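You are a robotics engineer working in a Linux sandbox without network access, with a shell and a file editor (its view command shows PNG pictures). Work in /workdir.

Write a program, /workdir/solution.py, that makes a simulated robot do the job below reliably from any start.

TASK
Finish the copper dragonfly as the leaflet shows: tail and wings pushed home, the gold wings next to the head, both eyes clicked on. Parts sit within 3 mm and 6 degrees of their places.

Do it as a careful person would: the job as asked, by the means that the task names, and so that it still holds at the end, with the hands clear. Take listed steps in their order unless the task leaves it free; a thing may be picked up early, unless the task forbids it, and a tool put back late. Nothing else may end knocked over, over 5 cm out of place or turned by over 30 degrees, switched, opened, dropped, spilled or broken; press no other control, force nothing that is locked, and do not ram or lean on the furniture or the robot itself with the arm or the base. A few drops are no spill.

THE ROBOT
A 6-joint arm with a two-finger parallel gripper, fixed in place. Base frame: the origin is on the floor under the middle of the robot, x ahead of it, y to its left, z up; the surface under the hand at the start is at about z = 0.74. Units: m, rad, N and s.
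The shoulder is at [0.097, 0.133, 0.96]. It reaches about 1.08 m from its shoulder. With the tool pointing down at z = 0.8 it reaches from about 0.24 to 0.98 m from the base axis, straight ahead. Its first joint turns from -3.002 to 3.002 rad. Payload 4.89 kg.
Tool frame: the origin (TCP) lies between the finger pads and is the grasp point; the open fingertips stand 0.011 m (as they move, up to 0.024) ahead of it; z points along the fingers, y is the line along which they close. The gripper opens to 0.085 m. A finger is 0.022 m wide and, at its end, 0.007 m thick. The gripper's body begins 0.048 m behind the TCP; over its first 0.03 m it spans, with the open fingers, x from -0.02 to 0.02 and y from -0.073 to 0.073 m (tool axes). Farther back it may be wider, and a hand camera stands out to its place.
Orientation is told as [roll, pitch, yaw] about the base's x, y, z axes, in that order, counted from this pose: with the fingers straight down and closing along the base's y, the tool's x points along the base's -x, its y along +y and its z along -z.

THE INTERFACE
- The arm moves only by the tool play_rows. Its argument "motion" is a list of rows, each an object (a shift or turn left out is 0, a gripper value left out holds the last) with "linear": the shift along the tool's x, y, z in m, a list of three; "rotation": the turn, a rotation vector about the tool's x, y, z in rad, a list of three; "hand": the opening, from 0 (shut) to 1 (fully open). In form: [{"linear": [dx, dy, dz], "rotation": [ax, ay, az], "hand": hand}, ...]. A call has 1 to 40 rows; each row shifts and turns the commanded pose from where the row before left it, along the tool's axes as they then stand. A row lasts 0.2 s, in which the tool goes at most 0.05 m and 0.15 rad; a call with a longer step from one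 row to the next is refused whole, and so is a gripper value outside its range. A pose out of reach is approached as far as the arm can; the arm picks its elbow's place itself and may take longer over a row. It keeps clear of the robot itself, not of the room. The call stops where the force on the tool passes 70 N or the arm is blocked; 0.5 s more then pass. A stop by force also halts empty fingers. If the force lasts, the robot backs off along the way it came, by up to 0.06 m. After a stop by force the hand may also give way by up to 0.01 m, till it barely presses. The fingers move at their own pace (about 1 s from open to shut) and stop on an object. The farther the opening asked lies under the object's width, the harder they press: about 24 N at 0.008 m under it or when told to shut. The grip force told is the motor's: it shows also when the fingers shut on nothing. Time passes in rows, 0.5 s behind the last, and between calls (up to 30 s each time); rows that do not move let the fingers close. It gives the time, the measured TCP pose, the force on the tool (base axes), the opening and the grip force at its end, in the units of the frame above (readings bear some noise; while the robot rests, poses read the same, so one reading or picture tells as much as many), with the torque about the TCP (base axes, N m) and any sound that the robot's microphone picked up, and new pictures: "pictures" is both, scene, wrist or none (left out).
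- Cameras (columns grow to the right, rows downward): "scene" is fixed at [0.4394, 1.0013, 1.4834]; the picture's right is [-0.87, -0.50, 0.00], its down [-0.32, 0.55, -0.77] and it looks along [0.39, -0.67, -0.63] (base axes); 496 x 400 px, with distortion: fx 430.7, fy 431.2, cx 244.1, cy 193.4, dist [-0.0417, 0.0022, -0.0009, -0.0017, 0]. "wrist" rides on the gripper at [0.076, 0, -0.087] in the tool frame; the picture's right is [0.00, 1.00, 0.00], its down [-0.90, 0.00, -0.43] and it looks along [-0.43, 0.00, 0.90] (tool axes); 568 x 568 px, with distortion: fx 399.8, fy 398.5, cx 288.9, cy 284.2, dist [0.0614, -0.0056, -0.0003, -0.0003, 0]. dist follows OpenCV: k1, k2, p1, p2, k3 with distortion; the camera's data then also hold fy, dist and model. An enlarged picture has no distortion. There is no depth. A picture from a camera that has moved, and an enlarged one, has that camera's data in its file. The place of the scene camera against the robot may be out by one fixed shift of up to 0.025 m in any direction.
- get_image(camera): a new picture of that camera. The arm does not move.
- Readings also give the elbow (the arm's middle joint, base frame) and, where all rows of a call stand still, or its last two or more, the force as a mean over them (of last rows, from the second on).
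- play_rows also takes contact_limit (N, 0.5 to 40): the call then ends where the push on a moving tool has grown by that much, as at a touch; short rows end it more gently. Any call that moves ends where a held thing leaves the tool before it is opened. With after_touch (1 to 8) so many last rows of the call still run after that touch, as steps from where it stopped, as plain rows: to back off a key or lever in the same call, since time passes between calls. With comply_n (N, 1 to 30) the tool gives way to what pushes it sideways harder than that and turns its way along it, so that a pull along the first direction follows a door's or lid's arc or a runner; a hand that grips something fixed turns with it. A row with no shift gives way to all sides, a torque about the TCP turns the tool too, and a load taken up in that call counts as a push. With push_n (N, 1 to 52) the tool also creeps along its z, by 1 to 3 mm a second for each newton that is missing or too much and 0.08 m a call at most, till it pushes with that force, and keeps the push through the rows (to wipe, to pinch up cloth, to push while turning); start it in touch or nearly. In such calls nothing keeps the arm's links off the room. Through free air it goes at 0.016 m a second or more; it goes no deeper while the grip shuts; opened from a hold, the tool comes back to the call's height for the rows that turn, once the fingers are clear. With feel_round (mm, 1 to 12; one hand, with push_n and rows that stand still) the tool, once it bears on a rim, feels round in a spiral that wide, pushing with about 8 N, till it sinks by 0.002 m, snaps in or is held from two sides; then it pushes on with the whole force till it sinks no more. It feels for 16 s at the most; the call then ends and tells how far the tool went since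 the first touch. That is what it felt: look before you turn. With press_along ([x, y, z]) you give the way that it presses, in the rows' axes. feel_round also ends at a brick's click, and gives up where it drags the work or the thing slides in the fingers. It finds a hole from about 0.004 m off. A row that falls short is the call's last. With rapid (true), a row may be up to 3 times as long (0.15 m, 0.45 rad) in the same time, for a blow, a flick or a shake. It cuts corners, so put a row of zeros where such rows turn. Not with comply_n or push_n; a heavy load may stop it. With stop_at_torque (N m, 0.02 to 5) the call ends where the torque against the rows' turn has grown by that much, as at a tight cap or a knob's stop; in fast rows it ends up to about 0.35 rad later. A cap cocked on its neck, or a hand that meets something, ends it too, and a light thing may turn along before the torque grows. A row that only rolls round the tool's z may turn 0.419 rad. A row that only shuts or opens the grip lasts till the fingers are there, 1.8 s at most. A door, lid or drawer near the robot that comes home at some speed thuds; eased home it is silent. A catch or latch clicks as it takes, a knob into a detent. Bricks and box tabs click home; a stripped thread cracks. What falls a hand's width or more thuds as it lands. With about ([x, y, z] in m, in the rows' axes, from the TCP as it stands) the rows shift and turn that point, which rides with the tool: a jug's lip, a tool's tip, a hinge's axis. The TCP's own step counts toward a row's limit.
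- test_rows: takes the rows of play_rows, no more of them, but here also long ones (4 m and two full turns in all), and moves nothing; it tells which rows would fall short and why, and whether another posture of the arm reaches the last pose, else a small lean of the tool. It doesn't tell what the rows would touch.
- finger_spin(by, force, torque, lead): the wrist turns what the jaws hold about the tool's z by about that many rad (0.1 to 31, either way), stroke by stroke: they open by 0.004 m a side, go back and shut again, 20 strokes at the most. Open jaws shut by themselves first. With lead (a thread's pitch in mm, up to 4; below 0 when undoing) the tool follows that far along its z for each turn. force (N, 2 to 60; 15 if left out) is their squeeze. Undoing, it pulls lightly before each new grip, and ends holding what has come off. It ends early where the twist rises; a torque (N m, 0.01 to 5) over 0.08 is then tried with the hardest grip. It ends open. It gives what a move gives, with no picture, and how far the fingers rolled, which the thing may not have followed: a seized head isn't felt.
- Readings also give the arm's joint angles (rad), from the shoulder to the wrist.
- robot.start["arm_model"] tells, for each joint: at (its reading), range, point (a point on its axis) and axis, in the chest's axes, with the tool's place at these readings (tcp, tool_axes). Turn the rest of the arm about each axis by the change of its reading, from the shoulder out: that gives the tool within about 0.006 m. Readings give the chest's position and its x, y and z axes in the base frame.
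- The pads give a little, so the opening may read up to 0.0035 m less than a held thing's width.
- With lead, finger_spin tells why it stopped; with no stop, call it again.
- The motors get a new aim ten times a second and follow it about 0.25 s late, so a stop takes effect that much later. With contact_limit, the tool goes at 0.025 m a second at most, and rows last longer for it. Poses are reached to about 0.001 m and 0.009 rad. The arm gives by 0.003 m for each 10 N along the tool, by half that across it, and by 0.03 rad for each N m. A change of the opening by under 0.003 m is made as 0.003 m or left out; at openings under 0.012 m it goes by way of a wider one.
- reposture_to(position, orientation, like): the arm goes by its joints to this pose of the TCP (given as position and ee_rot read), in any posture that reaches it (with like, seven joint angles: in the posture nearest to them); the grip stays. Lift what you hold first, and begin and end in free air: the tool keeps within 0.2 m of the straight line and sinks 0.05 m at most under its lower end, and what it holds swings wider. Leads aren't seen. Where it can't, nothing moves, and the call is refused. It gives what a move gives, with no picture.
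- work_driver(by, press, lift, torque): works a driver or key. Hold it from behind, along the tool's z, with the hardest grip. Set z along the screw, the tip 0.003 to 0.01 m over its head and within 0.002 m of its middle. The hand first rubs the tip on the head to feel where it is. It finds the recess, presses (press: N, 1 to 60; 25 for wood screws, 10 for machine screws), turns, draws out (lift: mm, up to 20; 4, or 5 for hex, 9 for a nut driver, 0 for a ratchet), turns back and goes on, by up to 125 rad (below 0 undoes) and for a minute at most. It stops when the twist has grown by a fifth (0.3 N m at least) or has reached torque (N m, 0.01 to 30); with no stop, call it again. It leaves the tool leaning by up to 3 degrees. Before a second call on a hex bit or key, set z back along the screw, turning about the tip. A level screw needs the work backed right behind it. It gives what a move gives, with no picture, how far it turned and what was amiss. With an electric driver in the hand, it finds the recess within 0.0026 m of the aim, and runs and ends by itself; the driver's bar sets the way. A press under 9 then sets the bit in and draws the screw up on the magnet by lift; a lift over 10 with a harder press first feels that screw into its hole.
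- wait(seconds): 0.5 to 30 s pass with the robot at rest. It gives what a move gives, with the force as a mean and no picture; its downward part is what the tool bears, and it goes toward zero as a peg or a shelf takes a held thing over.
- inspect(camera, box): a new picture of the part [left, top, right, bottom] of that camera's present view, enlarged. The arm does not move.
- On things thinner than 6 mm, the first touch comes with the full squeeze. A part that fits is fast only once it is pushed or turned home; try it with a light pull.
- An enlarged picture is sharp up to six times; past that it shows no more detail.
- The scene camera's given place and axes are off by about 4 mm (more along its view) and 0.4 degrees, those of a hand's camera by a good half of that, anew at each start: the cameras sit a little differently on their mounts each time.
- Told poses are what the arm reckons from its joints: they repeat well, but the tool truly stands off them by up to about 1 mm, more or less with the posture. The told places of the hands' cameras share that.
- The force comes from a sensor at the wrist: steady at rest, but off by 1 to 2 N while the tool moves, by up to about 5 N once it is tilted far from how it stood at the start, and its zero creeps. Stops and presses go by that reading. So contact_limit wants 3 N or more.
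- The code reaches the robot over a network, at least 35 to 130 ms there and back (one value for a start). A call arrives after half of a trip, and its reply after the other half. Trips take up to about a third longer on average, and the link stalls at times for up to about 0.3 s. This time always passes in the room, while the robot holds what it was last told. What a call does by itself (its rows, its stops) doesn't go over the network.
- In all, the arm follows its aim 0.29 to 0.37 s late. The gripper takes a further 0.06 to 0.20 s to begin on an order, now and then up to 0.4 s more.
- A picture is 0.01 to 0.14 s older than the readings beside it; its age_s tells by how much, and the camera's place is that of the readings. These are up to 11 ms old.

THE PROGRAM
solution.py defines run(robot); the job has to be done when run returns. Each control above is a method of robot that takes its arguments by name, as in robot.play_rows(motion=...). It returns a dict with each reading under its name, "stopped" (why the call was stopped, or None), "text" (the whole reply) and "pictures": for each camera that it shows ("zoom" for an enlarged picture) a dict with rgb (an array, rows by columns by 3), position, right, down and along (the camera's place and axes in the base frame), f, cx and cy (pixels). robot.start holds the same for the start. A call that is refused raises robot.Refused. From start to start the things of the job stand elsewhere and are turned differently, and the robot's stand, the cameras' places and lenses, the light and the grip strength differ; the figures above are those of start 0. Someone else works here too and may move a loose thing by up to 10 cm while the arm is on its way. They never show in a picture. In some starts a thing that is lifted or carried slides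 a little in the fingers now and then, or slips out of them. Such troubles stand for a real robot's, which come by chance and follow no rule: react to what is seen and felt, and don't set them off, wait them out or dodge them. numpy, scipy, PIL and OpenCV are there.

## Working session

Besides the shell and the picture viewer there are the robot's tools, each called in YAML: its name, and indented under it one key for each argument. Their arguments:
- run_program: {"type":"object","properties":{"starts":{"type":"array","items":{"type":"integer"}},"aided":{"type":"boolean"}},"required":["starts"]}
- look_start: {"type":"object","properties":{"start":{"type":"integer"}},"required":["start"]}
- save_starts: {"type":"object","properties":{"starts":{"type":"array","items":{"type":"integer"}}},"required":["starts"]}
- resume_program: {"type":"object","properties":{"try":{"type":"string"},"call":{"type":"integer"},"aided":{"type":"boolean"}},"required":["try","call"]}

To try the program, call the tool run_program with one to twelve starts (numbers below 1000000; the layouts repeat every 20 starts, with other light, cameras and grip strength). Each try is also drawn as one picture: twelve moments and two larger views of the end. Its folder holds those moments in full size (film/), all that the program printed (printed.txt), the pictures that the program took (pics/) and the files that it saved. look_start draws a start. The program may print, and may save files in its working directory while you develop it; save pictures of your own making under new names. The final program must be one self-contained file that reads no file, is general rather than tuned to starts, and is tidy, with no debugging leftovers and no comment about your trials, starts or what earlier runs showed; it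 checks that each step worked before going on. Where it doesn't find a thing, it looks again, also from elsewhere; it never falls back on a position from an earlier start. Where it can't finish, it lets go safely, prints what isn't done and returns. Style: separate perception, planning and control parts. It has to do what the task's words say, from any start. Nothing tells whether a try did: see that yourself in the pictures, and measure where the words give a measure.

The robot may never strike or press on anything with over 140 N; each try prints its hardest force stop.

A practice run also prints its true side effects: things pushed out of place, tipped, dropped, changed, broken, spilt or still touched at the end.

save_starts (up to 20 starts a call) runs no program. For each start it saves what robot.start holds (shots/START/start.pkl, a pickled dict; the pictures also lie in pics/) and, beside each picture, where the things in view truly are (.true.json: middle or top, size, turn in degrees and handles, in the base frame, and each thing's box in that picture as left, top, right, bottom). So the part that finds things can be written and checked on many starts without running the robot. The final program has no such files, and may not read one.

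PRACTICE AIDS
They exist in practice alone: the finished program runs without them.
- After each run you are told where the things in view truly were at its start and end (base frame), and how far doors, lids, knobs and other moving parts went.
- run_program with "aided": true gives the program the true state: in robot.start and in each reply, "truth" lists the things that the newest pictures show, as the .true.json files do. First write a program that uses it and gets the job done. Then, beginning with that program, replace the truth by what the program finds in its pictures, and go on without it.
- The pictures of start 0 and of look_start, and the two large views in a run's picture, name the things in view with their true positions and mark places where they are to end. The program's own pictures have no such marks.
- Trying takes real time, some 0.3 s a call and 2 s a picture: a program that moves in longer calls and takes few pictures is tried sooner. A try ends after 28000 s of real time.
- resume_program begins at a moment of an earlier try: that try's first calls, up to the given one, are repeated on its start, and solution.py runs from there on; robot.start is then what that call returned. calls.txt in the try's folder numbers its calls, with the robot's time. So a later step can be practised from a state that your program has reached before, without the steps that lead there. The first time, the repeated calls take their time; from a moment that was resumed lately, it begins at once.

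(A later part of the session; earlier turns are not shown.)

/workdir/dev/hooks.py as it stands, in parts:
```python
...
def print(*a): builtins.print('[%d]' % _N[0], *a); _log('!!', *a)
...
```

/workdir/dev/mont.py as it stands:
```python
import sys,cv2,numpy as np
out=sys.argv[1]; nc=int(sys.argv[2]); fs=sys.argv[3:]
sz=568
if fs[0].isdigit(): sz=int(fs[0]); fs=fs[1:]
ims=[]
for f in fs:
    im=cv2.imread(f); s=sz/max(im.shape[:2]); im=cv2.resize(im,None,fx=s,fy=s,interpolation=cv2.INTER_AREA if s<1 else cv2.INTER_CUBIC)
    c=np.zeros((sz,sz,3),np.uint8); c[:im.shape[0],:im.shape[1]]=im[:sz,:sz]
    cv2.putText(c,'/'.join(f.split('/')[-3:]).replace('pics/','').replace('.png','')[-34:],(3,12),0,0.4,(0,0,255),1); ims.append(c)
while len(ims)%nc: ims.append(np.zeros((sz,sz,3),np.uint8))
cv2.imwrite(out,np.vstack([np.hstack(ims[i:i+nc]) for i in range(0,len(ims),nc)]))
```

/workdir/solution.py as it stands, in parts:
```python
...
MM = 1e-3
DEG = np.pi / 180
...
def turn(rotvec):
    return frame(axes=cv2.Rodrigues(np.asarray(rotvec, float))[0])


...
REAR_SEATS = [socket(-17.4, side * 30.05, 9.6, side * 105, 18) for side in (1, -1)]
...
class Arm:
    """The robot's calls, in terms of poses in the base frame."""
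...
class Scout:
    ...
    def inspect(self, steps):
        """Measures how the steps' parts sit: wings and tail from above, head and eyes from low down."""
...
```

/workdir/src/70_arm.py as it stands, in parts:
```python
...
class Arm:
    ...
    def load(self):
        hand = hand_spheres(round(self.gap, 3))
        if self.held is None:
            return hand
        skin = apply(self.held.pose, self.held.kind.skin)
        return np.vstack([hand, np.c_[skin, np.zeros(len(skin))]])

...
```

run_program:
  starts: [4,5,7,9]

```text
start 4: the program ran to its end; ended at 760 s after 381 calls; force stops 0; side effects: none; picture: runs/015_start4/film.png
truly, at the start (base frame, m): dragonfly body middle [0.756, -0.017, 0.817], turned -107.0 degrees; narrow gold wing middle [0.522, 0.256, 0.774], turned 93.0 degrees; narrow gold wing middle [0.651, -0.217, 0.774], turned -96.0 degrees; broad green wing middle [0.607, 0.252, 0.774], turned 93.0 degrees; broad green wing middle [0.736, -0.219, 0.774], turned -96.0 degrees; jointed tail middle [0.821, -0.23, 0.774], turned -96.0 degrees; dragonfly head middle [0.701, 0.235, 0.772], turned -78.0 degrees; bead eye middle [0.624, -0.066, 0.748], turned 16.0 degrees; bead eye middle [0.569, -0.068, 0.748], turned 30.0 degrees; tail board middle [0.734, -0.221, 0.757], turned -96.0 degrees
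truly, at the end (base frame, m): dragonfly body middle [0.756, -0.017, 0.817], turned -107.0 degrees; narrow gold wing middle [0.522, 0.256, 0.774], turned 93.0 degrees; narrow gold wing middle [0.651, -0.217, 0.774], turned -96.0 degrees; broad green wing middle [0.607, 0.252, 0.774], turned 93.0 degrees; broad green wing middle [0.762, -0.098, 0.903], turned -92.0 degrees; jointed tail middle [0.849, -0.045, 0.9], turned -17.0 degrees; dragonfly head middle [0.701, 0.235, 0.772], turned -78.0 degrees; bead eye middle [0.624, -0.066, 0.748], turned 16.0 degrees; bead eye middle [0.569, -0.068, 0.748], turned 30.0 degrees; tail board middle [0.734, -0.221, 0.757], turned -96.0 degrees; head board middle [0.605, 0.255, 0.756], turned -87.0 degrees
[120] push_again TROUBLE 
[120] Looking again, as the green wing is not where it was.
[175] push_again TROUBLE 
[175] Looking again, as the green wing is not where it was.
[225] push_again TROUBLE 
[225] Looking again, as the green wing is not where it was.
[275] push_again TROUBLE 
[275] Looking again, as the green wing is not where it was.
[325] push_again TROUBLE 
[325] Looking again, as the green wing is not where it was.
[380] push_again TROUBLE 
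[380] Looking again, as the green wing is not where it was.
[381] Not done: left green wing, right green wing, left gold wing, right gold wing, head, left eye, right eye.
pictures 164 real 763 cpu 104

start 5: the program ran to its end; ended at 1117 s after 517 calls; force stops 0; side effects: none; picture: runs/015_start5/film.png
truly, at the start (base frame, m): dragonfly body middle [0.823, 0.071, 0.817], turned -14.0 degrees; narrow gold wing middle [0.595, 0.397, 0.774], turned 112.0 degrees; narrow gold wing middle [0.763, -0.196, 0.774], turned -75.0 degrees; broad green wing middle [0.677, 0.421, 0.774], turned 112.0 degrees; broad green wing middle [0.843, -0.166, 0.774], turned -75.0 degrees; jointed tail middle [0.926, -0.147, 0.774], turned -75.0 degrees; dragonfly head middle [0.885, 0.306, 0.754], turned 94.0 degrees; bead eye middle [0.639, 0.122, 0.748], turned 62.0 degrees; bead eye middle [0.623, -0.024, 0.748], turned 63.0 degrees; tail board middle [0.842, -0.17, 0.757], turned -75.0 degrees
truly, at the end (base frame, m): dragonfly body middle [0.823, 0.071, 0.817], turned -14.0 degrees; narrow gold wing middle [0.595, 0.397, 0.774], turned 112.0 degrees; narrow gold wing middle [0.763, -0.196, 0.774], turned -75.0 degrees; broad green wing middle [0.904, 0.082, 0.903], turned 1.0 degrees; broad green wing middle [0.843, -0.166, 0.774], turned -75.0 degrees; jointed tail middle [0.846, 0.166, 0.9], turned 76.0 degrees; dragonfly head middle [0.885, 0.306, 0.754], turned 94.0 degrees; bead eye middle [0.639, 0.122, 0.748], turned 62.0 degrees; bead eye middle [0.623, -0.024, 0.748], turned 63.0 degrees; candle cup middle [0.72, -0.79, 0.759], turned -90.0 degrees; copper care kit middle [0.635, -0.87, 0.756], turned -82.0 degrees
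truly, parts that move: small shipping carton left wall turns from 90 (shut) to 0 (open) degrees: 2 at the start, 2 to 2 on the way, 2 at the end; small shipping carton left bottom flap turns from 90 (shut) to 0 (open) degrees: 0 at the start, 0 to 0 on the way, 0 at the end; small shipping carton left top flap turns from 90 (shut) to 0 (open) degrees: 0 at the start, 0 to 0 on the way, 0 at the end; small shipping carton front bottom flap turns from 90 (shut) to 0 (open) degrees: 0 at the start, 0 to 0 on the way, 0 at the end
[143] Looking again, as the tail is not to be seen.
[286] push_again TROUBLE 
[286] Looking again, as the green wing is not where it was.
[350] push_again TROUBLE 
[350] Looking again, as the green wing is not where it was.
[414] push_again TROUBLE 
[414] Looking again, as the green wing is not where it was.
[478] push_again TROUBLE 
[478] Looking again, as the green wing is not where it was.
[516] Looking again, as a move was cut short.
[517] Looking again, as a move was cut short.
[517] Stopping here, as a move was cut short.
[517] Not done: left green wing, right green wing, left gold wing, right gold wing, head, left eye, right eye.
pictures 227 real 1067 cpu 148

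start 7: the program ran to its end; ended at 963 s after 464 calls; force stops 0; side effects: none; picture: runs/015_start7/film.png
truly, at the start (base frame, m): dragonfly body middle [0.878, 0.198, 0.817], turned -157.0 degrees; narrow gold wing middle [0.686, 0.455, 0.774], turned 95.0 degrees; narrow gold wing middle [0.729, -0.013, 0.774], turned -98.0 degrees; broad green wing middle [0.771, 0.456, 0.774], turned 95.0 degrees; broad green wing middle [0.814, -0.017, 0.774], turned -98.0 degrees; jointed tail middle [0.898, -0.032, 0.774], turned -98.0 degrees; dragonfly head middle [0.906, 0.366, 0.754], turned 81.0 degrees; bead eye middle [0.605, 0.209, 0.748], turned -135.0 degrees; bead eye middle [0.726, 0.141, 0.748], turned -99.0 degrees
truly, at the end (base frame, m): dragonfly body middle [0.878, 0.198, 0.817], turned -157.0 degrees; narrow gold wing middle [0.686, 0.455, 0.774], turned 95.0 degrees; narrow gold wing middle [0.729, -0.013, 0.774], turned -98.0 degrees; broad green wing middle [0.771, 0.456, 0.774], turned 95.0 degrees; broad green wing middle [0.82, 0.141, 0.903], turned -142.0 degrees; jointed tail middle [0.916, 0.108, 0.899], turned -67.0 degrees; dragonfly head middle [0.906, 0.366, 0.754], turned 81.0 degrees; bead eye middle [0.605, 0.209, 0.748], turned -135.0 degrees; bead eye middle [0.726, 0.141, 0.748], turned -99.0 degrees; tail board middle [0.811, -0.019, 0.757], turned -98.0 degrees; head board middle [0.768, 0.458, 0.756], turned -85.0 degrees
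[143] push_again TROUBLE 
[143] Looking again, as the green wing is not where it was.
[207] push_again TROUBLE 
[207] Looking again, as the green wing is not where it was.
[271] push_again TROUBLE 
[271] Looking again, as the green wing is not where it was.
[335] push_again TROUBLE 
[335] Looking again, as the green wing is not where it was.
[399] push_again TROUBLE 
[399] Looking again, as the green wing is not where it was.
[463] push_again TROUBLE 
[463] Looking again, as the green wing is not where it was.
[464] Not done: left green wing, right green wing, left gold wing, right gold wing, head, left eye, right eye.
pictures 200 real 935 cpu 127

start 9: the program ran to its end; ended at 737 s after 352 calls; force stops 0; side effects: none; picture: runs/015_start9/film.png
truly, at the start (base frame, m): dragonfly body middle [0.843, 0.142, 0.817], turned -158.0 degrees; narrow gold wing middle [0.726, 0.37, 0.774], turned 116.0 degrees; narrow gold wing middle [0.721, -0.101, 0.774], turned -104.0 degrees; broad green wing middle [0.806, 0.4, 0.774], turned 116.0 degrees; broad green wing middle [0.806, -0.114, 0.774], turned -104.0 degrees; jointed tail middle [0.888, -0.136, 0.774], turned -104.0 degrees; dragonfly head middle [0.903, 0.327, 0.754], turned 63.0 degrees; bead eye middle [0.7, 0.037, 0.748], turned 103.0 degrees; bead eye middle [0.634, 0.169, 0.748], turned -31.0 degrees; head board middle [0.802, 0.401, 0.756], turned -64.0 degrees
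truly, at the end (base frame, m): dragonfly body middle [0.843, 0.142, 0.817], turned -158.0 degrees; narrow gold wing middle [0.726, 0.37, 0.774], turned 116.0 degrees; narrow gold wing middle [0.721, -0.101, 0.774], turned -104.0 degrees; broad green wing middle [0.806, 0.4, 0.774], turned 116.0 degrees; broad green wing middle [0.784, 0.085, 0.903], turned -142.0 degrees; jointed tail middle [0.88, 0.051, 0.9], turned -68.0 degrees; dragonfly head middle [0.903, 0.327, 0.754], turned 63.0 degrees; bead eye middle [0.7, 0.037, 0.748], turned 103.0 degrees; bead eye middle [0.634, 0.169, 0.748], turned -31.0 degrees; head board middle [0.802, 0.401, 0.756], turned -64.0 degrees; dragonfly leaflet middle [1.079, 0.478, 0.873], turned -84.0 degrees
[146] push_again TROUBLE 
[146] Looking again, as the green wing is not where it was.
[209] push_again TROUBLE 
[209] Looking again, as the green wing is not where it was.
[272] push_again TROUBLE 
[272] Looking again, as the green wing is not where it was.
[335] push_again TROUBLE 
[335] Looking again, as the green wing is not where it was.
[352] Looking again, as a move was cut short.
[352] Looking again, as a move was cut short.
[352] Stopping here, as a move was cut short.
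[352] Not done: left green wing, right green wing, left gold wing, right gold wing, head, left eye, right eye.
pictures 151 real 721 cpu 95
```

```bash
cd /workdir; sed -n '24,44p' runs/015_start4/log.txt | cut -c1-150; echo; grep -E "PUSH|fitted" runs/015_start[579]/log.txt | awk -F'[][]' '$2<300' | cut -c10-120| head -30; echo; sed -n 1,32p runs/015_start5/log.txt | cut -c1-120; tail -8 runs/015_start5/log.txt | cut -c1-150;  tail -8 runs/015_start9/log.txt | cut -c1-150
```

```text
[89]   fitted tail True s=0.94 n=[36] x1 [ 0.3 -0.  -0. ] [-0.  0. -0.]
[89] TAKE green wing 10 cost 1.5 
[91]   part green wing  s=0.89 n=[277] x1 [ 0.4 -0.   0. ] [ 0.1 -0.  -0. ]
[95]   part green wing  s=0.93 n=[221] x1 [-0.1 -0.4 -0.2] [-0.1  0.1 -0. ]
[101]   held True s=0.84 n=[278] x1 [ 0.3  1.  -0.3] [-0.1 -0.1  0.1] gap 12.0
[103]   body True s=0.94 n=[428] x1 [ 0.3 -0.  -0.2] [-0. -0.  0.]
[104]   held True s=0.83 n=[288] x1 [ 0.4 -0.1 -0.3] [ 0. -0.  0.] gap 12.0
[108]   held True s=0.93 n=[196] x1 [-0.  -0.2  0. ] [-0.1 -0.1  0. ] gap 12.0
[108]   body True s=0.98 n=[283] x1 [ 0.1  0.3 -0.1] [-0. -0. -0.]
[112]     stop: stopped in row 26: the force on the tool changed by as much as was asked; the commanded po 
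[112] PUSH left green wing 2.2 [ 2.2 -0.  -0.7] F [ 1.4 -0.2 -0. ]  36.1 stopped in row 26: the force on the tool changed by as much as was ask
[116]   body True s=0.92 n=[374] x1 [-0.1  0.   0. ] [ 0. -0. -0.]
[116]   fitted tail True s=0.86 n=[36] x1 [ 0.4 -0.  -0. ] [-0.   0.  -0.3]
[116]   fitted left green wing True s=0.80 n=[98] x1 [ 1.7 -0.  -0. ] [-0.2  0.2 -0.7]
[120]   part green wing TROUBLE s=0.00 n=[0] x1 [0. 0. 0.] [0. 0. 0.]
[120] !! push_again TROUBLE 
[120] !! Looking again, as the green wing is not where it was.
[134] survey
[136] find_body True s=0.90 n=[399] x4 [755.  -15.  880.1] 0.7400656231452668
[140] find_part green wing True s=0.94 n=[229] x7 [609.2 266.  770.1] [608.3 252.3 774.1] z [-0.0, -0.01, 1.0]
[144] find_part gold wing True s=0.95 n=[244] x7 [523.6 266.2 770.1] [522.9 256.1 774.6] z [-0.0, -0.04, 1.0]

start5/log.txt:[250] PUSH tail 0.4 [ 0.4 -0.1  0.6] F [ 1.6  0.8 -0.3]  32.9 stopped in row 29: the force on th
start5/log.txt:[254]   fitted tail True s=0.92 n=[91] x1 [ 0.4  0.  -0. ] [-0.   0.3  0.3]
start5/log.txt:[278] PUSH left green wing 2.1 [ 2.1 -0.2 -1.1] F [-1.   0.1 -2.5]  32.7 stopped in row 26: the 
start5/log.txt:[282]   fitted tail True s=0.95 n=[91] x1 [ 0.3 -0.  -0. ] [-0.   0.3  0.1]
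start5/log.txt:[282]   fitted left green wing True s=0.83 n=[90] x1 [ 1.5 -0.1 -0. ] [ 0.   0.  -0.1]
start7/log.txt:[105] PUSH tail 0.4 [0.4 0.3 0.1] F [ 1.5 -0.3 -0. ]  44.4 stopped in row 29: the force on the t
start7/log.txt:[109]   fitted tail True s=0.95 n=[79] x1 [ 0.3 -0.1 -0. ] [ 0.   0.4 -0.5]
start7/log.txt:[135] PUSH left green wing 2.2 [ 2.2  0.2 -0.3] F [ 1.  -0.1 -0.3]  44.9 stopped in row 26: the 
start7/log.txt:[139]   fitted tail True s=0.96 n=[79] x1 [ 0.4 -0.1 -0. ] [ 0.   0.5 -0.8]
start7/log.txt:[139]   fitted left green wing True s=0.89 n=[97] x1 [2.6 0.  0. ] [ 0.   0.2 -0.1]
start7/log.txt:[203]   fitted tail True s=0.98 n=[81] x1 [ 0.5 -0.1 -0. ] [ 0.   0.5 -0.8]
start7/log.txt:[203]   fitted left green wing True s=0.87 n=[98] x1 [2.6 0.  0. ] [-0.   0.2 -0.1]
start7/log.txt:[267]   fitted tail True s=0.96 n=[83] x1 [ 0.3 -0.1 -0. ] [ 0.   0.5 -0.8]
start7/log.txt:[267]   fitted left green wing True s=0.82 n=[102] x1 [2.6 0.  0. ] [-0.   0.2 -0.1]
start9/log.txt:[111] PUSH tail 0.2 [ 0.2 -0.3 -0.1] F [1.6 0.7 0.5]  35.8 stopped in row 29: the force on the t
start9/log.txt:[115]   fitted tail True s=0.88 n=[89] x1 [ 0.5 -0.  -0. ] [ 0.   0.3 -0.4]
start9/log.txt:[138] PUSH left green wing 2.0 [ 2.  -0.1 -0.6] F [ 1.  -0.8 -0.7]  35.8 stopped in row 26: the 
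start9/log.txt:[142]   fitted tail True s=0.94 n=[90] x1 [ 0.5 -0.  -0. ] [ 0.   0.3 -0.4]
start9/log.txt:[142]   fitted left green wing True s=0.90 n=[100] x1 [2.4 0.1 0. ] [0.1 0.  0.3]
start9/log.txt:[205]   fitted tail True s=0.89 n=[84] x1 [ 0.3 -0.  -0. ] [ 0.   0.3 -0.4]
start9/log.txt:[205]   fitted left green wing True s=0.89 n=[101] x1 [2.4 0.1 0. ] [0.1 0.1 0.3]
start9/log.txt:[268]   fitted tail True s=0.89 n=[79] x1 [ 0.4 -0.  -0. ] [ 0.   0.3 -0.4]
start9/log.txt:[268]   fitted left green wing True s=0.87 n=[100] x1 [2.4 0.1 0. ] [0.1 0.  0.3]

[13] survey
[21] find_body True s=0.91 n=[363] x4 [825.  70. 880.] 0.7399330834265953
[25] find_part tail False s=0.39 n=[239] x15 [466.  581.6 770. ]
[29] find_part tail False s=0.43 n=[257] x15 [ 558.  -528.3  770. ]
[33] find_part tail False s=0.39 n=[189] x15 [1074.9 -519.8  770. ]
[37] find_part tail False s=0.50 n=[183] x15 [1032.5 -525.5  770. ]
[41] find_part tail False s=0.41 n=[217, 216] x15 [ 936.5 -530.4  770. ]
[45] find_part green wing True s=0.94 n=[235] x7 [669.1 439.5 770. ] [677.5 419.9 774.5] z [-0.01, 0.0, 1.0]
[49] find_part green wing True s=0.97 n=[238] x7 [ 848.3 -182.5  770. ] [ 843.6 -168.2  774.6] z [0.0, -0.01, 1.0]
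[53] find_part gold wing True s=0.97 n=[247, 222] x7 [ 767.4 -207.7  770. ] [ 763.8 -196.6  773.7] z [0.0, 0.01, 1.0]
[57] find_part gold wing True s=0.99 n=[241] x7 [588.1 414.2 770. ] [595.5 395.3 774.6] z [-0.0, -0.02, 1.0]
[61] find_part head False s=0.56 n=[193] x15 [469.1 586.5 755. ]
[65] find_part head False s=0.44 n=[207] x15 [ 559.1 -539.1  755. ]
[70] find_part head False s=0.48 n=[210] x15 [1046.4 -536.2  755. ]
[74] find_part head False s=0.55 n=[182] x15 [ 944.  -542.9  755. ]
[78] find_part head False s=0.39 n=[214, 211] x15 [ 934.7 -152.7  755. ]
[82] find_part eye True s=0.94 n=[68] x7 [618.9 -20.2 755. ] [622.8 -25.5 748.8] z [-0.02, -0.0, 1.0]
[86] find_part eye True s=0.98 n=[66] x7 [635.1 117.1 755. ] [640.  121.4 747.6] z [-0.01, 0.0, 1.0]
[100] survey
[104] find_part tail False s=0.45 n=[228] x15 [474.5 508.  769.9]
[108] find_part tail False s=0.41 n=[181] x15 [ 995.4 -544.6  769.9]
[112] find_part tail False s=0.34 n=[231] x15 [ 742.5 -890.9  769.9]
[117] find_part tail False s=0.42 n=[234, 210] x15 [478.7 374.8 769.9]
[121] find_part tail False s=0.50 n=[213] x15 [ 577.5 -545.7  769.9]
[125] find_part head False s=0.37 n=[194] x15 [477.3 514.8 754.9]
[130] find_part head False s=0.53 n=[170] x15 [1006.2 -550.4  754.9]
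[134] find_part head False s=0.38 n=[243] x15 [481.  384.1 754.9]
[139] find_part head False s=0.34 n=[210, 207] x15 [ 746.3 -906.2  754.9]
[143] find_part head False s=0.44 n=[202] x15 [ 576.8 -551.5  754.9]
[143] !! Looking again, as the tail is not to be seen.
[157] survey
[159] find_body True s=0.91 n=[368] x4 [825.   70.  879.9] 0.7399330834265953
[506] find_part gold wing True s=0.99 n=[242] x7 [587.4 417.4 769.9] [595.7 395.6 774.3] z [-0.0, -0.02, 1.0]
[511] find_part head False s=0.50 n=[196] x15 [1010.5 -543.5  754.9]
[515] find_part head False s=0.59 n=[195] x15 [470.9 584.3 754.9]
[516] find_part head TROUBLE nofit [ 559.  -537.3  754.9]
[516] !! Looking again, as a move was cut short.
[517] !! Looking again, as a move was cut short.
[517] !! Stopping here, as a move was cut short.
[517] !! Not done: left green wing, right green wing, left gold wing, right gold wing, head, left eye, right eye.
[335] !! Looking again, as the green wing is not where it was.
[349] survey
[351] find_body True s=0.93 n=[347] x4 [840.  150.  880.8] 0.740824707903723
[352] find_part green wing TROUBLE nofit [798.  418.7 770.8]
[352] !! Looking again, as a move was cut short.
[352] !! Looking again, as a move was cut short.
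[352] !! Stopping here, as a move was cut short.
[352] !! Not done: left green wing, right green wing, left gold wing, right gold wing, head, left eye, right eye.
```

```bash
cd /workdir && ls runs/015_start5/film; R=runs/015_start5; python dev/mont.py pics/a.png 3 520 $R/o023_fp.jpg $R/o059_fp.jpg $R/o035_fp.jpg runs/015_start4/o116_tfleftgreenwing.jpg runs/015_start7/o139_tfleftgreenwing.jpg runs/015_start9/o142_tfleftgreenwing.jpg; grep -i wing runs/01[0-3]_start0/printed.txt | cut -c1-200 | head -20; python -c "
import json;d=json.load(open('/workdir/shots/4/pics/'+[f for f in __import__('os').listdir('/workdir/shots/4/pics') if 'scene' in f and 'true' in f][0]));print(str(d)[:1500])"
```

```text
00_0s.png
01_41s.png
02_76s.png
03_127s.png
04_188s.png
05_243s.png
06_355s.png
07_449s.png
08_630s.png
09_879s.png
10_980s.png
11_1117s.png
runs/010_start0/printed.txt:== green wing grasp 5 0.9119718309859155
runs/010_start0/printed.txt:== green wing grasp 0 0.9154929577464789
runs/012_start0/printed.txt:== green wing grasp 7 0.9059233449477352
runs/012_start0/printed.txt:== green wing grasp 7 0.9323843416370107
runs/012_start0/printed.txt:== green wing grasp 0 0.9192982456140351
{'time_s': 0.0, 'things': [{'name': 'dragonfly body', 'centre': [0.756, -0.017, 0.817], 'size': [0.15, 0.12, 0.155], 'yaw': -107.0, 'tilt': 0, 'foot_top_z': [0.74, 0.895], 'box': [209, 130, 285, 215]}, {'name': 'narrow gold wing', 'centre': [0.522, 0.256, 0.774], 'size': [0.15, 0.031, 0.009], 'yaw': 93.0, 'tilt': 0, 'foot_top_z': [0.769, 0.778], 'box': [241, 281, 285, 343]}, {'name': 'narrow gold wing', 'centre': [0.651, -0.217, 0.774], 'size': [0.15, 0.031, 0.009], 'yaw': -96.0, 'tilt': 0, 'foot_top_z': [0.769, 0.778], 'box': [306, 137, 341, 167]}, {'name': 'broad green wing', 'centre': [0.607,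 0.252, 0.774], 'size': [0.135, 0.041, 0.009], 'yaw': 93.0, 'tilt': 0, 'foot_top_z': [0.769, 0.778], 'box': [207, 261, 249, 314]}, {'name': 'broad green wing', 'centre': [0.736, -0.219, 0.774], 'size': [0.135, 0.041, 0.009], 'yaw': -96.0, 'tilt': 0, 'foot_top_z': [0.769, 0.778], 'box': [279, 125, 313, 152]}, {'name': 'jointed tail', 'centre': [0.821, -0.23, 0.774], 'size': [0.14, 0.015, 0.015], 'yaw': -96.0, 'tilt': 0, 'foot_top_z': [0.766, 0.781], 'box': [255, 112, 289, 137]}, {'name': 'dragonfly head', 'centre': [0.701, 0.235, 0.772], 'size': [0.05, 0.024, 0.029], 'yaw': -78.0, 'tilt': 0, 'foot_top_z': [0.758, 0.787], 'box': [191, 248, 206, 267]}, {'name': 'bead eye', 'centre': [0.624, -0.066, 0.748], 'size': [0.017, 0.017, 0.016], 'yaw': 16.0, 'tilt': 0, 'foot_top_z': [0.74, 0.756], 'box': [299, 193, 306, 201]}, {'name': 'bead eye', 'centre': [0.569, -0.068, 0.748], 'size': [0.017, 
```

View /workdir/pics/a.png

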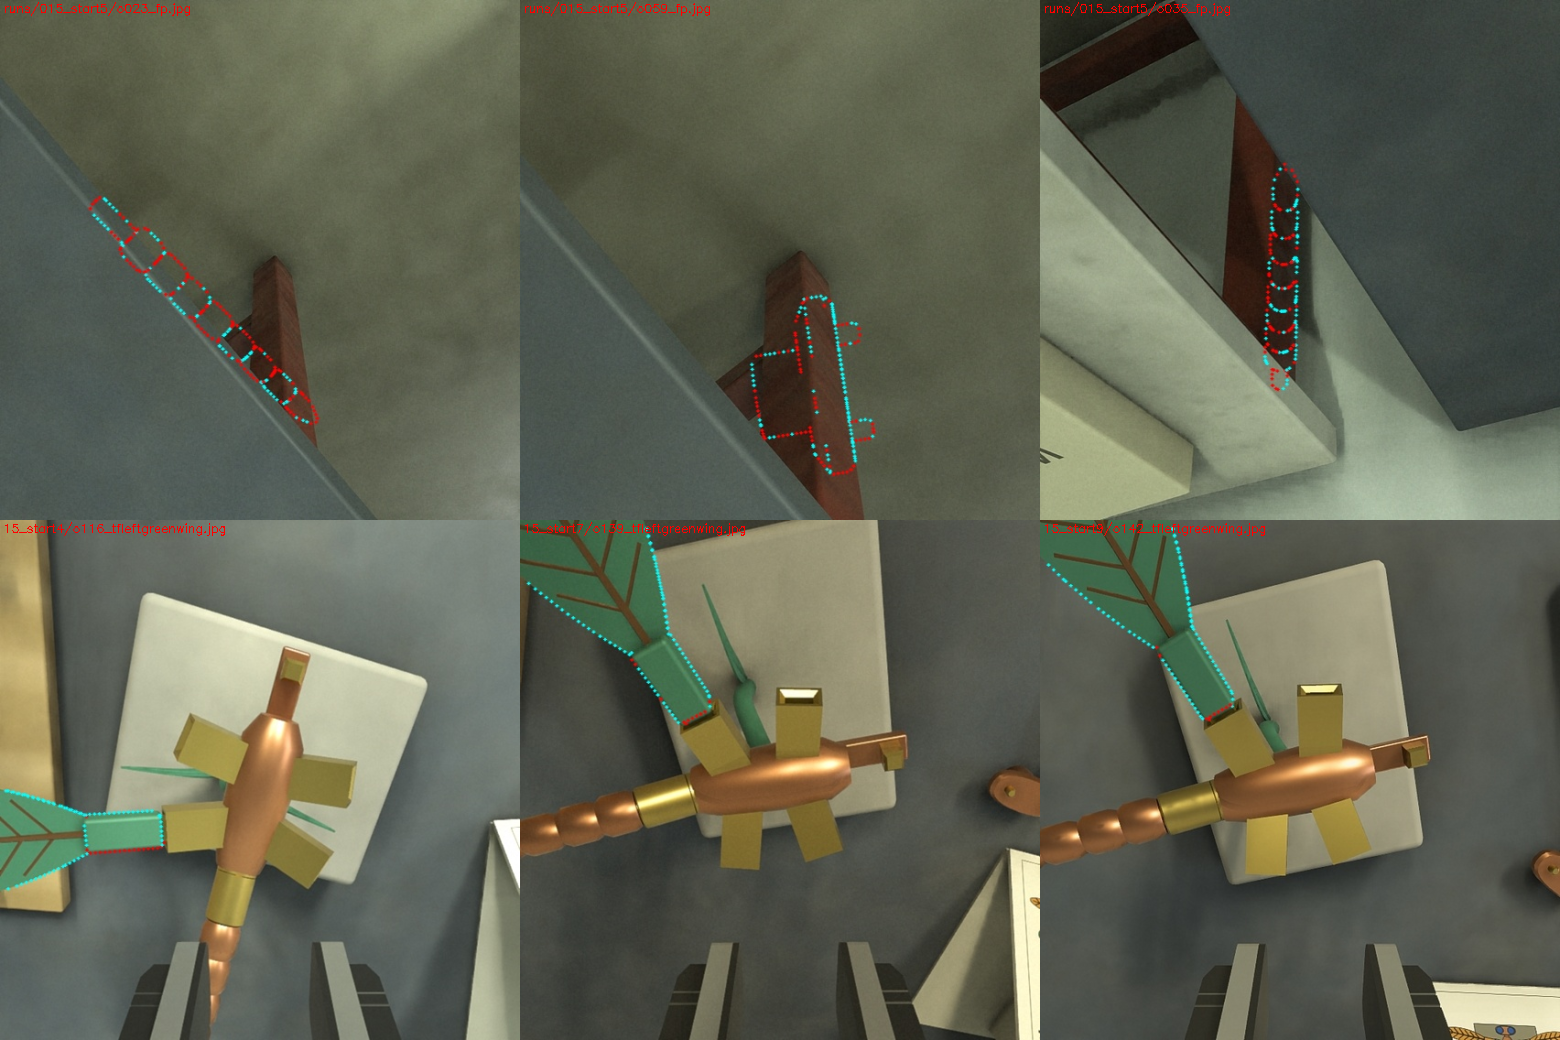

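```bash
cd /workdir && sed -n '1,60p' runs/012_start0/printed.txt | cut -c1-170 | grep -A14 -m1 "green wing"; cat > dev/e7.py <<'EOF'

def run(robot):
    np.set_printoptions(precision=2,suppress=True)
    r=robot.start; p0=np.array(r['position']); f0=np.array(r['wrist_force'])
    R=Rotation.from_euler('xyz',r['ee_rot']).as_matrix()@Arm.TOOL_DOWN
    body=turn(Z*163*DEG); ax=(body@REAR_SEATS[0])[:3,0]
    d=R.T@(-ax); print(d)
    for k in range(22):
        r=robot.play_rows(motion=[{'linear':(d*0.0007).tolist()},{},{}])
        print(k,'travel %.2f'%((np.array(r['position'])-p0)@(-ax)/MM),'F %.1f'%((np.array(r['wrist_force'])-f0)@ax),'gap %.1f'%(r['finger_gap']/MM),[l for l in r['text'].splitlines() if l.startswith('heard')])
        if k in (0,10,21):
            z=robot.inspect(camera='wrist',box=[210,250,370,410]); cv2.imwrite('z%02d.png'%k,np.asarray(z['pictures']['zoom']['rgb'],np.uint8)[:,:,::-1])
    robot.play_rows(motion=[{'linear':(-d*0.005).tolist()},{'hand':0.4}])
EOF
cat src/*.py dev/e7.py > solution.py
```

```text
== green wing grasp 7 0.9059233449477352
None [ 0.1  0.3 -0.3] [-0.2  0.7  1. ]
gap 12.0 [0.3 0.7 1. ]
slipped
== green wing grasp 7 0.9323843416370107
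None [-0.6 -0.1 -0. ] [-0.1  1.   1. ]
gap 12.0 [-1.6 -1.1  1. ]
8:16.6/2.2 16:8.0/0.9 17:7.5/1.8 18:6.2/1.5 19:5.5/1.4 20:4.4/1.0 21:3.3/1.4 22:2.2/1.6 23:1.4/1.7 24:0.5/2.8 25:0.5/7.5 26:0.5/11.1 
PULL
25:0.5/8.9 24:0.6/3.5 23:0.5/0.3 22:1.1/-0.7 21:2.1/-0.9 20:3.1/-1.3 19:4.1/-0.4 18:5.5/-0.7 17:6.8/-1.0 16:8.0/-0.1 15:8.9/-1.8 14:9.0/-1.4 13:10.7/-1.6 12:11.7/-2.0 
PUSH
12:11.7/-1.2 14:10.3/0.7 16:8.5/1.3 18:6.5/1.7 20:4.2/1.4 22:2.4/1.8 24:0.4/3.3 26:0.4/9.9 28:0.3/14.4 23:0.5/-0.1 
== green wing grasp 0 0.9192982456140351
None [ 0.1  0.3 -0.1] [0.  0.  0.8]
gap 12.9 [0.5 0.1 0.5]
```

resume_program:
  try: "015_start4"
  call: 112

```text
start 4: the program ran to its end; ended at 252 s after 26 calls; force stops 0; side effects: none; picture: runs/016_start4/film.png
truly, at the start (base frame, m): dragonfly body middle [0.756, -0.017, 0.817], turned -107.0 degrees; narrow gold wing middle [0.522, 0.256, 0.774], turned 93.0 degrees; narrow gold wing middle [0.651, -0.217, 0.774], turned -96.0 degrees; broad green wing middle [0.607, 0.252, 0.774], turned 93.0 degrees; broad green wing middle [0.736, -0.219, 0.774], turned -96.0 degrees; jointed tail middle [0.821, -0.23, 0.774], turned -96.0 degrees; dragonfly head middle [0.701, 0.235, 0.772], turned -78.0 degrees; bead eye middle [0.624, -0.066, 0.748], turned 16.0 degrees; bead eye middle [0.569, -0.068, 0.748], turned 30.0 degrees; tail board middle [0.734, -0.221, 0.757], turned -96.0 degrees
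truly, at the end (base frame, m): dragonfly body middle [0.755, -0.015, 0.817], turned -107.0 degrees; narrow gold wing middle [0.522, 0.256, 0.774], turned 93.0 degrees; narrow gold wing middle [0.651, -0.217, 0.774], turned -96.0 degrees; broad green wing middle [0.607, 0.252, 0.774], turned 93.0 degrees; broad green wing middle [0.762, -0.097, 0.903], turned -92.0 degrees; jointed tail middle [0.849, -0.044, 0.899], turned -16.0 degrees; dragonfly head middle [0.701, 0.235, 0.772], turned -78.0 degrees; bead eye middle [0.624, -0.066, 0.748], turned 16.0 degrees; bead eye middle [0.569, -0.068, 0.748], turned 30.0 degrees; tail board middle [0.734, -0.221, 0.757], turned -96.0 degrees; head board middle [0.605, 0.255, 0.756], turned -87.0 degrees; dragonfly leaflet middle [0.895, 0.345, 0.873], turned -88.0 degrees
[ 1.   -0.    0.01]
0 travel 0.06 F 1.8 gap 12.0 []
1 travel 0.06 F 2.7 gap 12.0 []
2 travel 0.16 F 4.3 gap 12.0 []
3 travel 0.23 F 6.0 gap 12.0 []
4 travel 0.32 F 7.7 gap 12.0 []
5 travel 0.32 F 8.4 gap 12.0 []
6 travel 0.57 F 11.2 gap 12.0 []
7 travel 0.57 F 11.2 gap 12.0 []
8 travel 1.08 F 13.6 gap 12.0 []
9 travel 1.24 F 15.2 gap 12.0 []
10 travel 1.24 F 14.9 gap 12.0 []
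11 travel 1.60 F 15.9 gap 12.0 []
12 travel 1.92 F 16.8 gap 12.0 []
13 travel 2.23 F 16.9 gap 12.0 []
14 travel 2.42 F 18.2 gap 12.0 []
15 travel 3.45 F 19.6 gap 12.0 []
16 travel 3.58 F 19.5 gap 12.0 []
17 travel 3.71 F 20.6 gap 12.0 []
18 travel 4.51 F 21.0 gap 12.0 []
19 travel 4.54 F 22.0 gap 12.0 []
20 travel 5.57 F 23.0 gap 12.0 []
21 travel 5.70 F 22.9 gap 12.0 []
```

```bash
cd /workdir && R=runs/016_start4; python dev/mont.py pics/a.png 3 520 $R/z00.png $R/z10.png $R/z21.png; python -c "
import cv2; im=cv2.imread('/workdir/runs/016_start4/film.png'); print(im.shape); h=im.shape[0]; cv2.imwrite('/workdir/pics/b.png', im[int(h*0.5):])"
```

```text
(1000, 1280, 3)
```

View /workdir/pics/a.png

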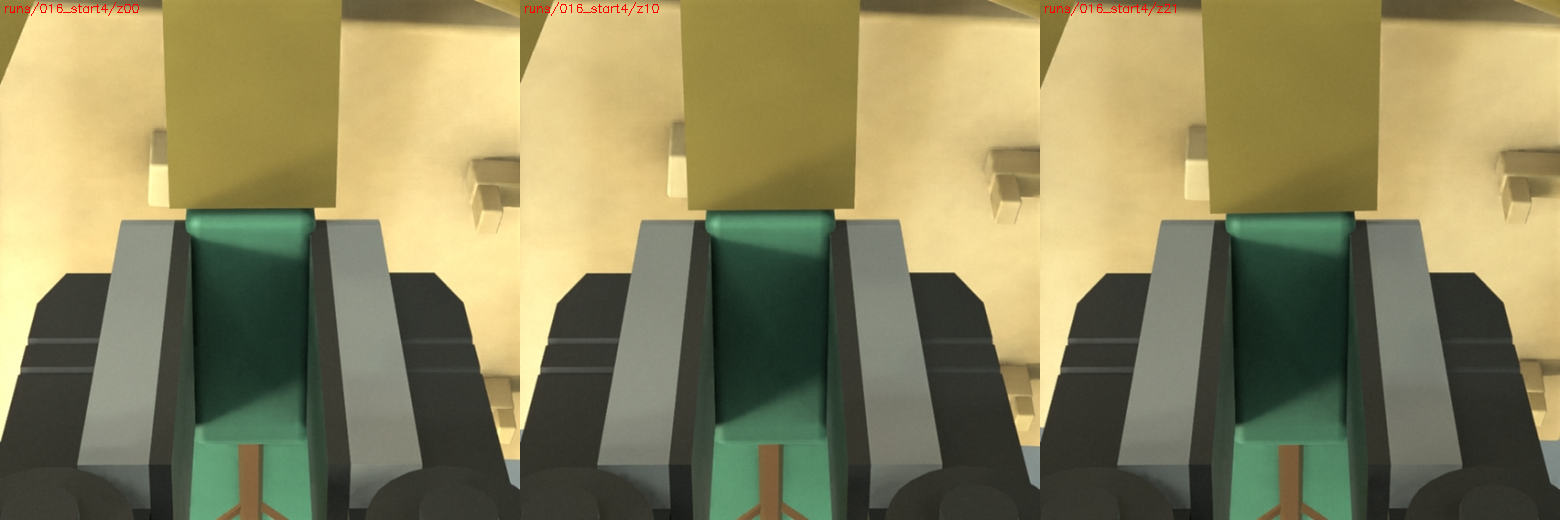

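View /workdir/pics/b.png

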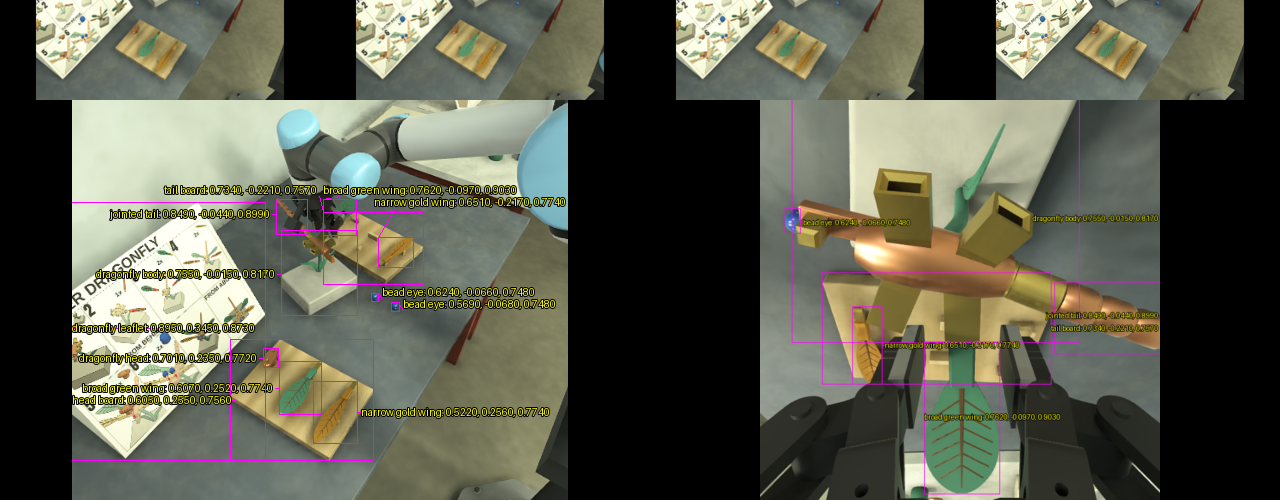

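```bash
cd /workdir && ls runs/012_start0 runs/013_start0 runs/003_start0 runs/003_start0/v | head -70 | tr '\n' ' '; grep -n "wing" -A4 runs/012_start0/printed.txt | sed -n '18,60p' | cut -c1-200; python -c "
import cv2; im=cv2.imread('/workdir/runs/013_start0/film.png'); h=im.shape[0]; cv2.imwrite('/workdir/pics/b.png', cv2.resize(im[600:],None,fx=1.4,fy=1.4,interpolation=cv2.INTER_CUBIC))"
```

```text
runs/003_start0: body0.pkl body1.pkl body2.pkl body3.pkl body4.pkl body_s.pkl bodyz0.pkl bodyz1.pkl bodyz2.pkl bodyz3.pkl bodyz4.pkl calls.txt film film.png leaf.pkl leaf0.pkl leaf1.pkl leaf2.pkl leaf3.pkl leaf_s.pkl pics printed.txt solution.py  runs/012_start0: calls.txt data.pkl film film.png pics printed.txt solution.py  runs/013_start0: calls.txt data.pkl film film.png pics printed.txt solution.py ls: cannot access 'runs/003_start0/v': No such file or directory
```

View /workdir/pics/b.png

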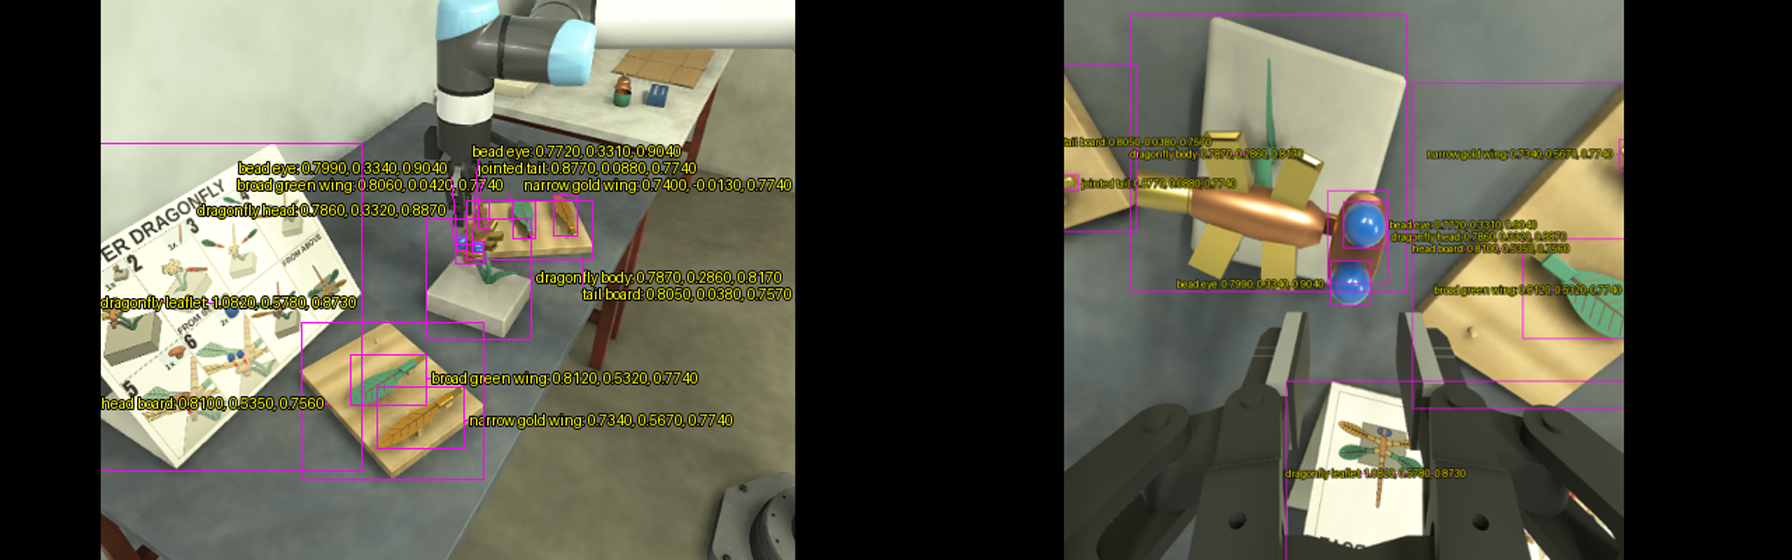

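```bash
cd /workdir && grep -n "SEATS =" runs/012_start0/solution.py; grep -n "by_block\|grasps((1" runs/012_start0/solution.py; sed -n '/^def run/,$p' runs/012_start0/solution.py | head -70; python - <<'EOF'
import cv2,pickle,numpy as np
im=cv2.imread('/workdir/runs/012_start0/film.png')
a=cv2.resize(im[600:],None,fx=1.4,fy=1.4,interpolation=cv2.INTER_CUBIC)
L=[]
for n in range(4):
    p=pickle.load(open(f'/workdir/runs/003_start0/leaf{n}.pkl','rb'))
    p=p if 'rgb' in p else list(p.values())[0]
    L.append(cv2.resize(np.asarray(p['rgb'],np.uint8)[:,:,::-1],(448,448),interpolation=cv2.INTER_AREA))
cv2.imwrite('/workdir/pics/b.png',np.vstack([a,np.hstack(L)]))
EOF
```

```text
166:REAR_SEATS = [socket(-17.4, side * 30.05, 9.6, side * 105, 18) for side in (1, -1)]
167:FRONT_SEATS = [socket(16.3, side * 30.33, 9.6, side * 79, 18) for side in (1, -1)]
169:EYE_SEATS = [frame((side * 13.5 * MM, 0, 23 * MM)) for side in (1, -1)]  # in the head's frame
297:                grasps((13, 0, 0), 12, 10, (0, 180), (0, 10, -10, 20, -20)), X, 20 * MM)
def run(robot):
    arm=Arm(robot); kin=Kinematics(robot.start); T=robot.start['truth']; log=[]
    ov=arm.view
    def view(p): log.append((p,arm.tool,arm.gap)); return ov(p)
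    arm.view=view
    tb=[t for t in T if 'body' in t['name']][0]
    B=frame([*tb['centre'][:2],0.88])@turn(Z*(tb['yaw']-90)*DEG)
    ob=[(BODY_BULK,B)]
    for t in T:
        P=frame(t['centre'])@turn(Z*t['yaw']*DEG)
        if 'leaf' in t['name']: ob.append((Shape([box(*np.array(t['size'])*1000)]),P))
    sp=Space(kin,0.74,ob); load=hand_spheres(0.085)
    az=heading(B[:3,3]); vs=[]
    for d,el in [(0,1.35),(1.5,1.1),(0,0.65),(-1.5,1.1)]:
        g=choose_viewpoint(sp,arm.mount,B[:3,3],az+d,el,0.2)
        arm.travel(sp.route(arm.aim,g,load)); vs.append(arm.look_at(B[:3,3],0.07))
    f=refine(BODY,B,vs[:1],(5,5,3,.1,.1,5),5*MM); f,err=calibrate(f.pose,vs); arm.mount_error=err; B=f.pose
    print('body',f.score)
    def of(n): return sorted([t for t in T if n in t['name'] and 'board' not in t['name']],key=lambda t:t['centre'][1])
    jobs=[(TAIL,of('tail')[0],B@TAIL_SEAT)]+[(GREEN_WING,t,B@s) for t,s in zip(of('green'),REAR_SEATS)]+[(HEAD,of('head')[0],B@HEAD_SEAT)]+[(EYE,t,B@HEAD_SEAT@s) for t,s in zip(of('eye'),EYE_SEATS)]
    for n,(k,t,seat) in enumerate(jobs):
      try:
        c=np.array(t['centre'])
        g=choose_viewpoint(sp,arm.mount,c,heading(c),1.3,0.25,c+box(30,30,1)*MM,[(BODY_BULK,B)])
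        arm.travel(sp.route(arm.aim,g,load)); v=arm.look_at(c,k.size/2+0.02)
        att=[frame(Z*(0.74 if k in (HEAD,EYE) else 0.774))@turn(Z*t['yaw']*DEG)]
        f=refine(k.shape,propose(k.shape,v,att,c,0.02)[0].pose,[v],(4,4,1,.3,.3,5),4*MM); P=f.pose
        best=None
        syms=k.symmetries if k in (HEAD,EYE) else [np.eye(4)]
        for g in k.grasps:
            hs=hand_spheres(g.width+0.012)
            a=max(((min(sp.clearance(P@s@g.tool,hs),0.002)-1e-4*abs((kin.joints(P@s@g.tool) if kin.joints(P@s@g.tool) is not None else np.zeros(6))[5]),j) for j,s in enumerate(syms)))
            b=max(((min(sp.clearance(seat@s@g.tool,hs),0.002)-1e-4*abs((kin.joints(seat@s@g.tool) if kin.joints(seat@s@g.tool) is not None else np.zeros(6))[5]),j) for j,s in enumerate(syms)))
            if a[0]>0 and b[0]>0 and (best is None or g.cost<best[0].cost): best=(g,syms[a[1]],syms[b[1]])
        g,sa,sb=best; P=P@sa; seat=seat@sb
        print('==',k.name,'grasp',k.grasps.index(g),f.score)
        pick=P@g.tool; arm.grip(g.width+0.014)
        arm.travel(sp.route(arm.aim,frame(Z*0.04)@pick,hand_spheres(arm.gap)))
        print(arm.slide(pick,contact_limit=6),(arm.tool[:3,3]-pick[:3,3])/MM,arm.force)
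        arm.grip(0); print('gap',arm.gap/MM,arm.force); held=inv(arm.tool)@P
        if arm.slide(frame(Z*0.06)@pick) or arm.gap<0.003:
            print('slipped'); arm.grip(0.085); jobs.insert(n+1,jobs[n]); continue
        ax=seat[:3,:3]@k.axis; goal=seat@inv(held)
        ld=np.vstack([hand_spheres(arm.gap),np.c_[apply(held,k.bulk.corners),np.full(len(k.bulk.corners),0.002)]])
        arm.travel(sp.route(arm.aim,frame(ax*(k.depth+0.02))@goal,ld))
        arm.slide(frame(ax*(k.depth+0.004))@goal); arm.settle(frame(ax*(k.depth+0.004))@goal)
        arm.look(); v=arm.look_at([seat[:3,3],apply(arm.tool@held,(0,0,0))],0.035)
        log.append(('state',k.name,B,seat,held,err))
        f0=arm.force.copy(); base=arm.aim
        def go(s):
            new=frame(-ax*s*MM)@base; st=inv(arm.aim)@new
            r=arm.read(robot.play_rows(motion=[{'linear':st[:3,3].tolist()},{}])); arm.aim=new
            F=seat[:3,:3].T@(arm.force-f0); d=apply(inv(seat)@arm.tool@held,(0,0,0))/MM
            ex=[l for l in r['text'].split('\n') if l.split(':')[0] not in robot.start and not l.startswith(('mean','joints'))]
            print('%d:%.1f/%.1f'%(s,d@k.axis,F@k.axis),*ex,end=' ')
            return F@k.axis
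        s=k.depth/MM-4
        go(s/2)
        while go(s)<11 and s<k.depth/MM+20: s+=1
        arm.look_at(seat[:3,3],0.03); print('\nPULL')
        for j in range(14):
            s-=1
            if go(s)<-9: break
        arm.look_at(seat[:3,3],0.03); print('\nPUSH')
        while go(s)<11 and s<k.depth/MM+20: s+=2
        go(s-5); print()
        arm.grip(g.width+0.012); arm.slide(arm.aim@frame(-Z*0.05)); arm.look_at(seat[:3,3],0.06)
        ob.append((k.bulk,seat)); sp=Space(kin,0.74,ob)
      except Exception as e:
        import traceback; traceback.print_exc(); breakTraceback (most recent call last):
  File "<stdin>", line 8, in <module>
KeyError: 'rgb'
```

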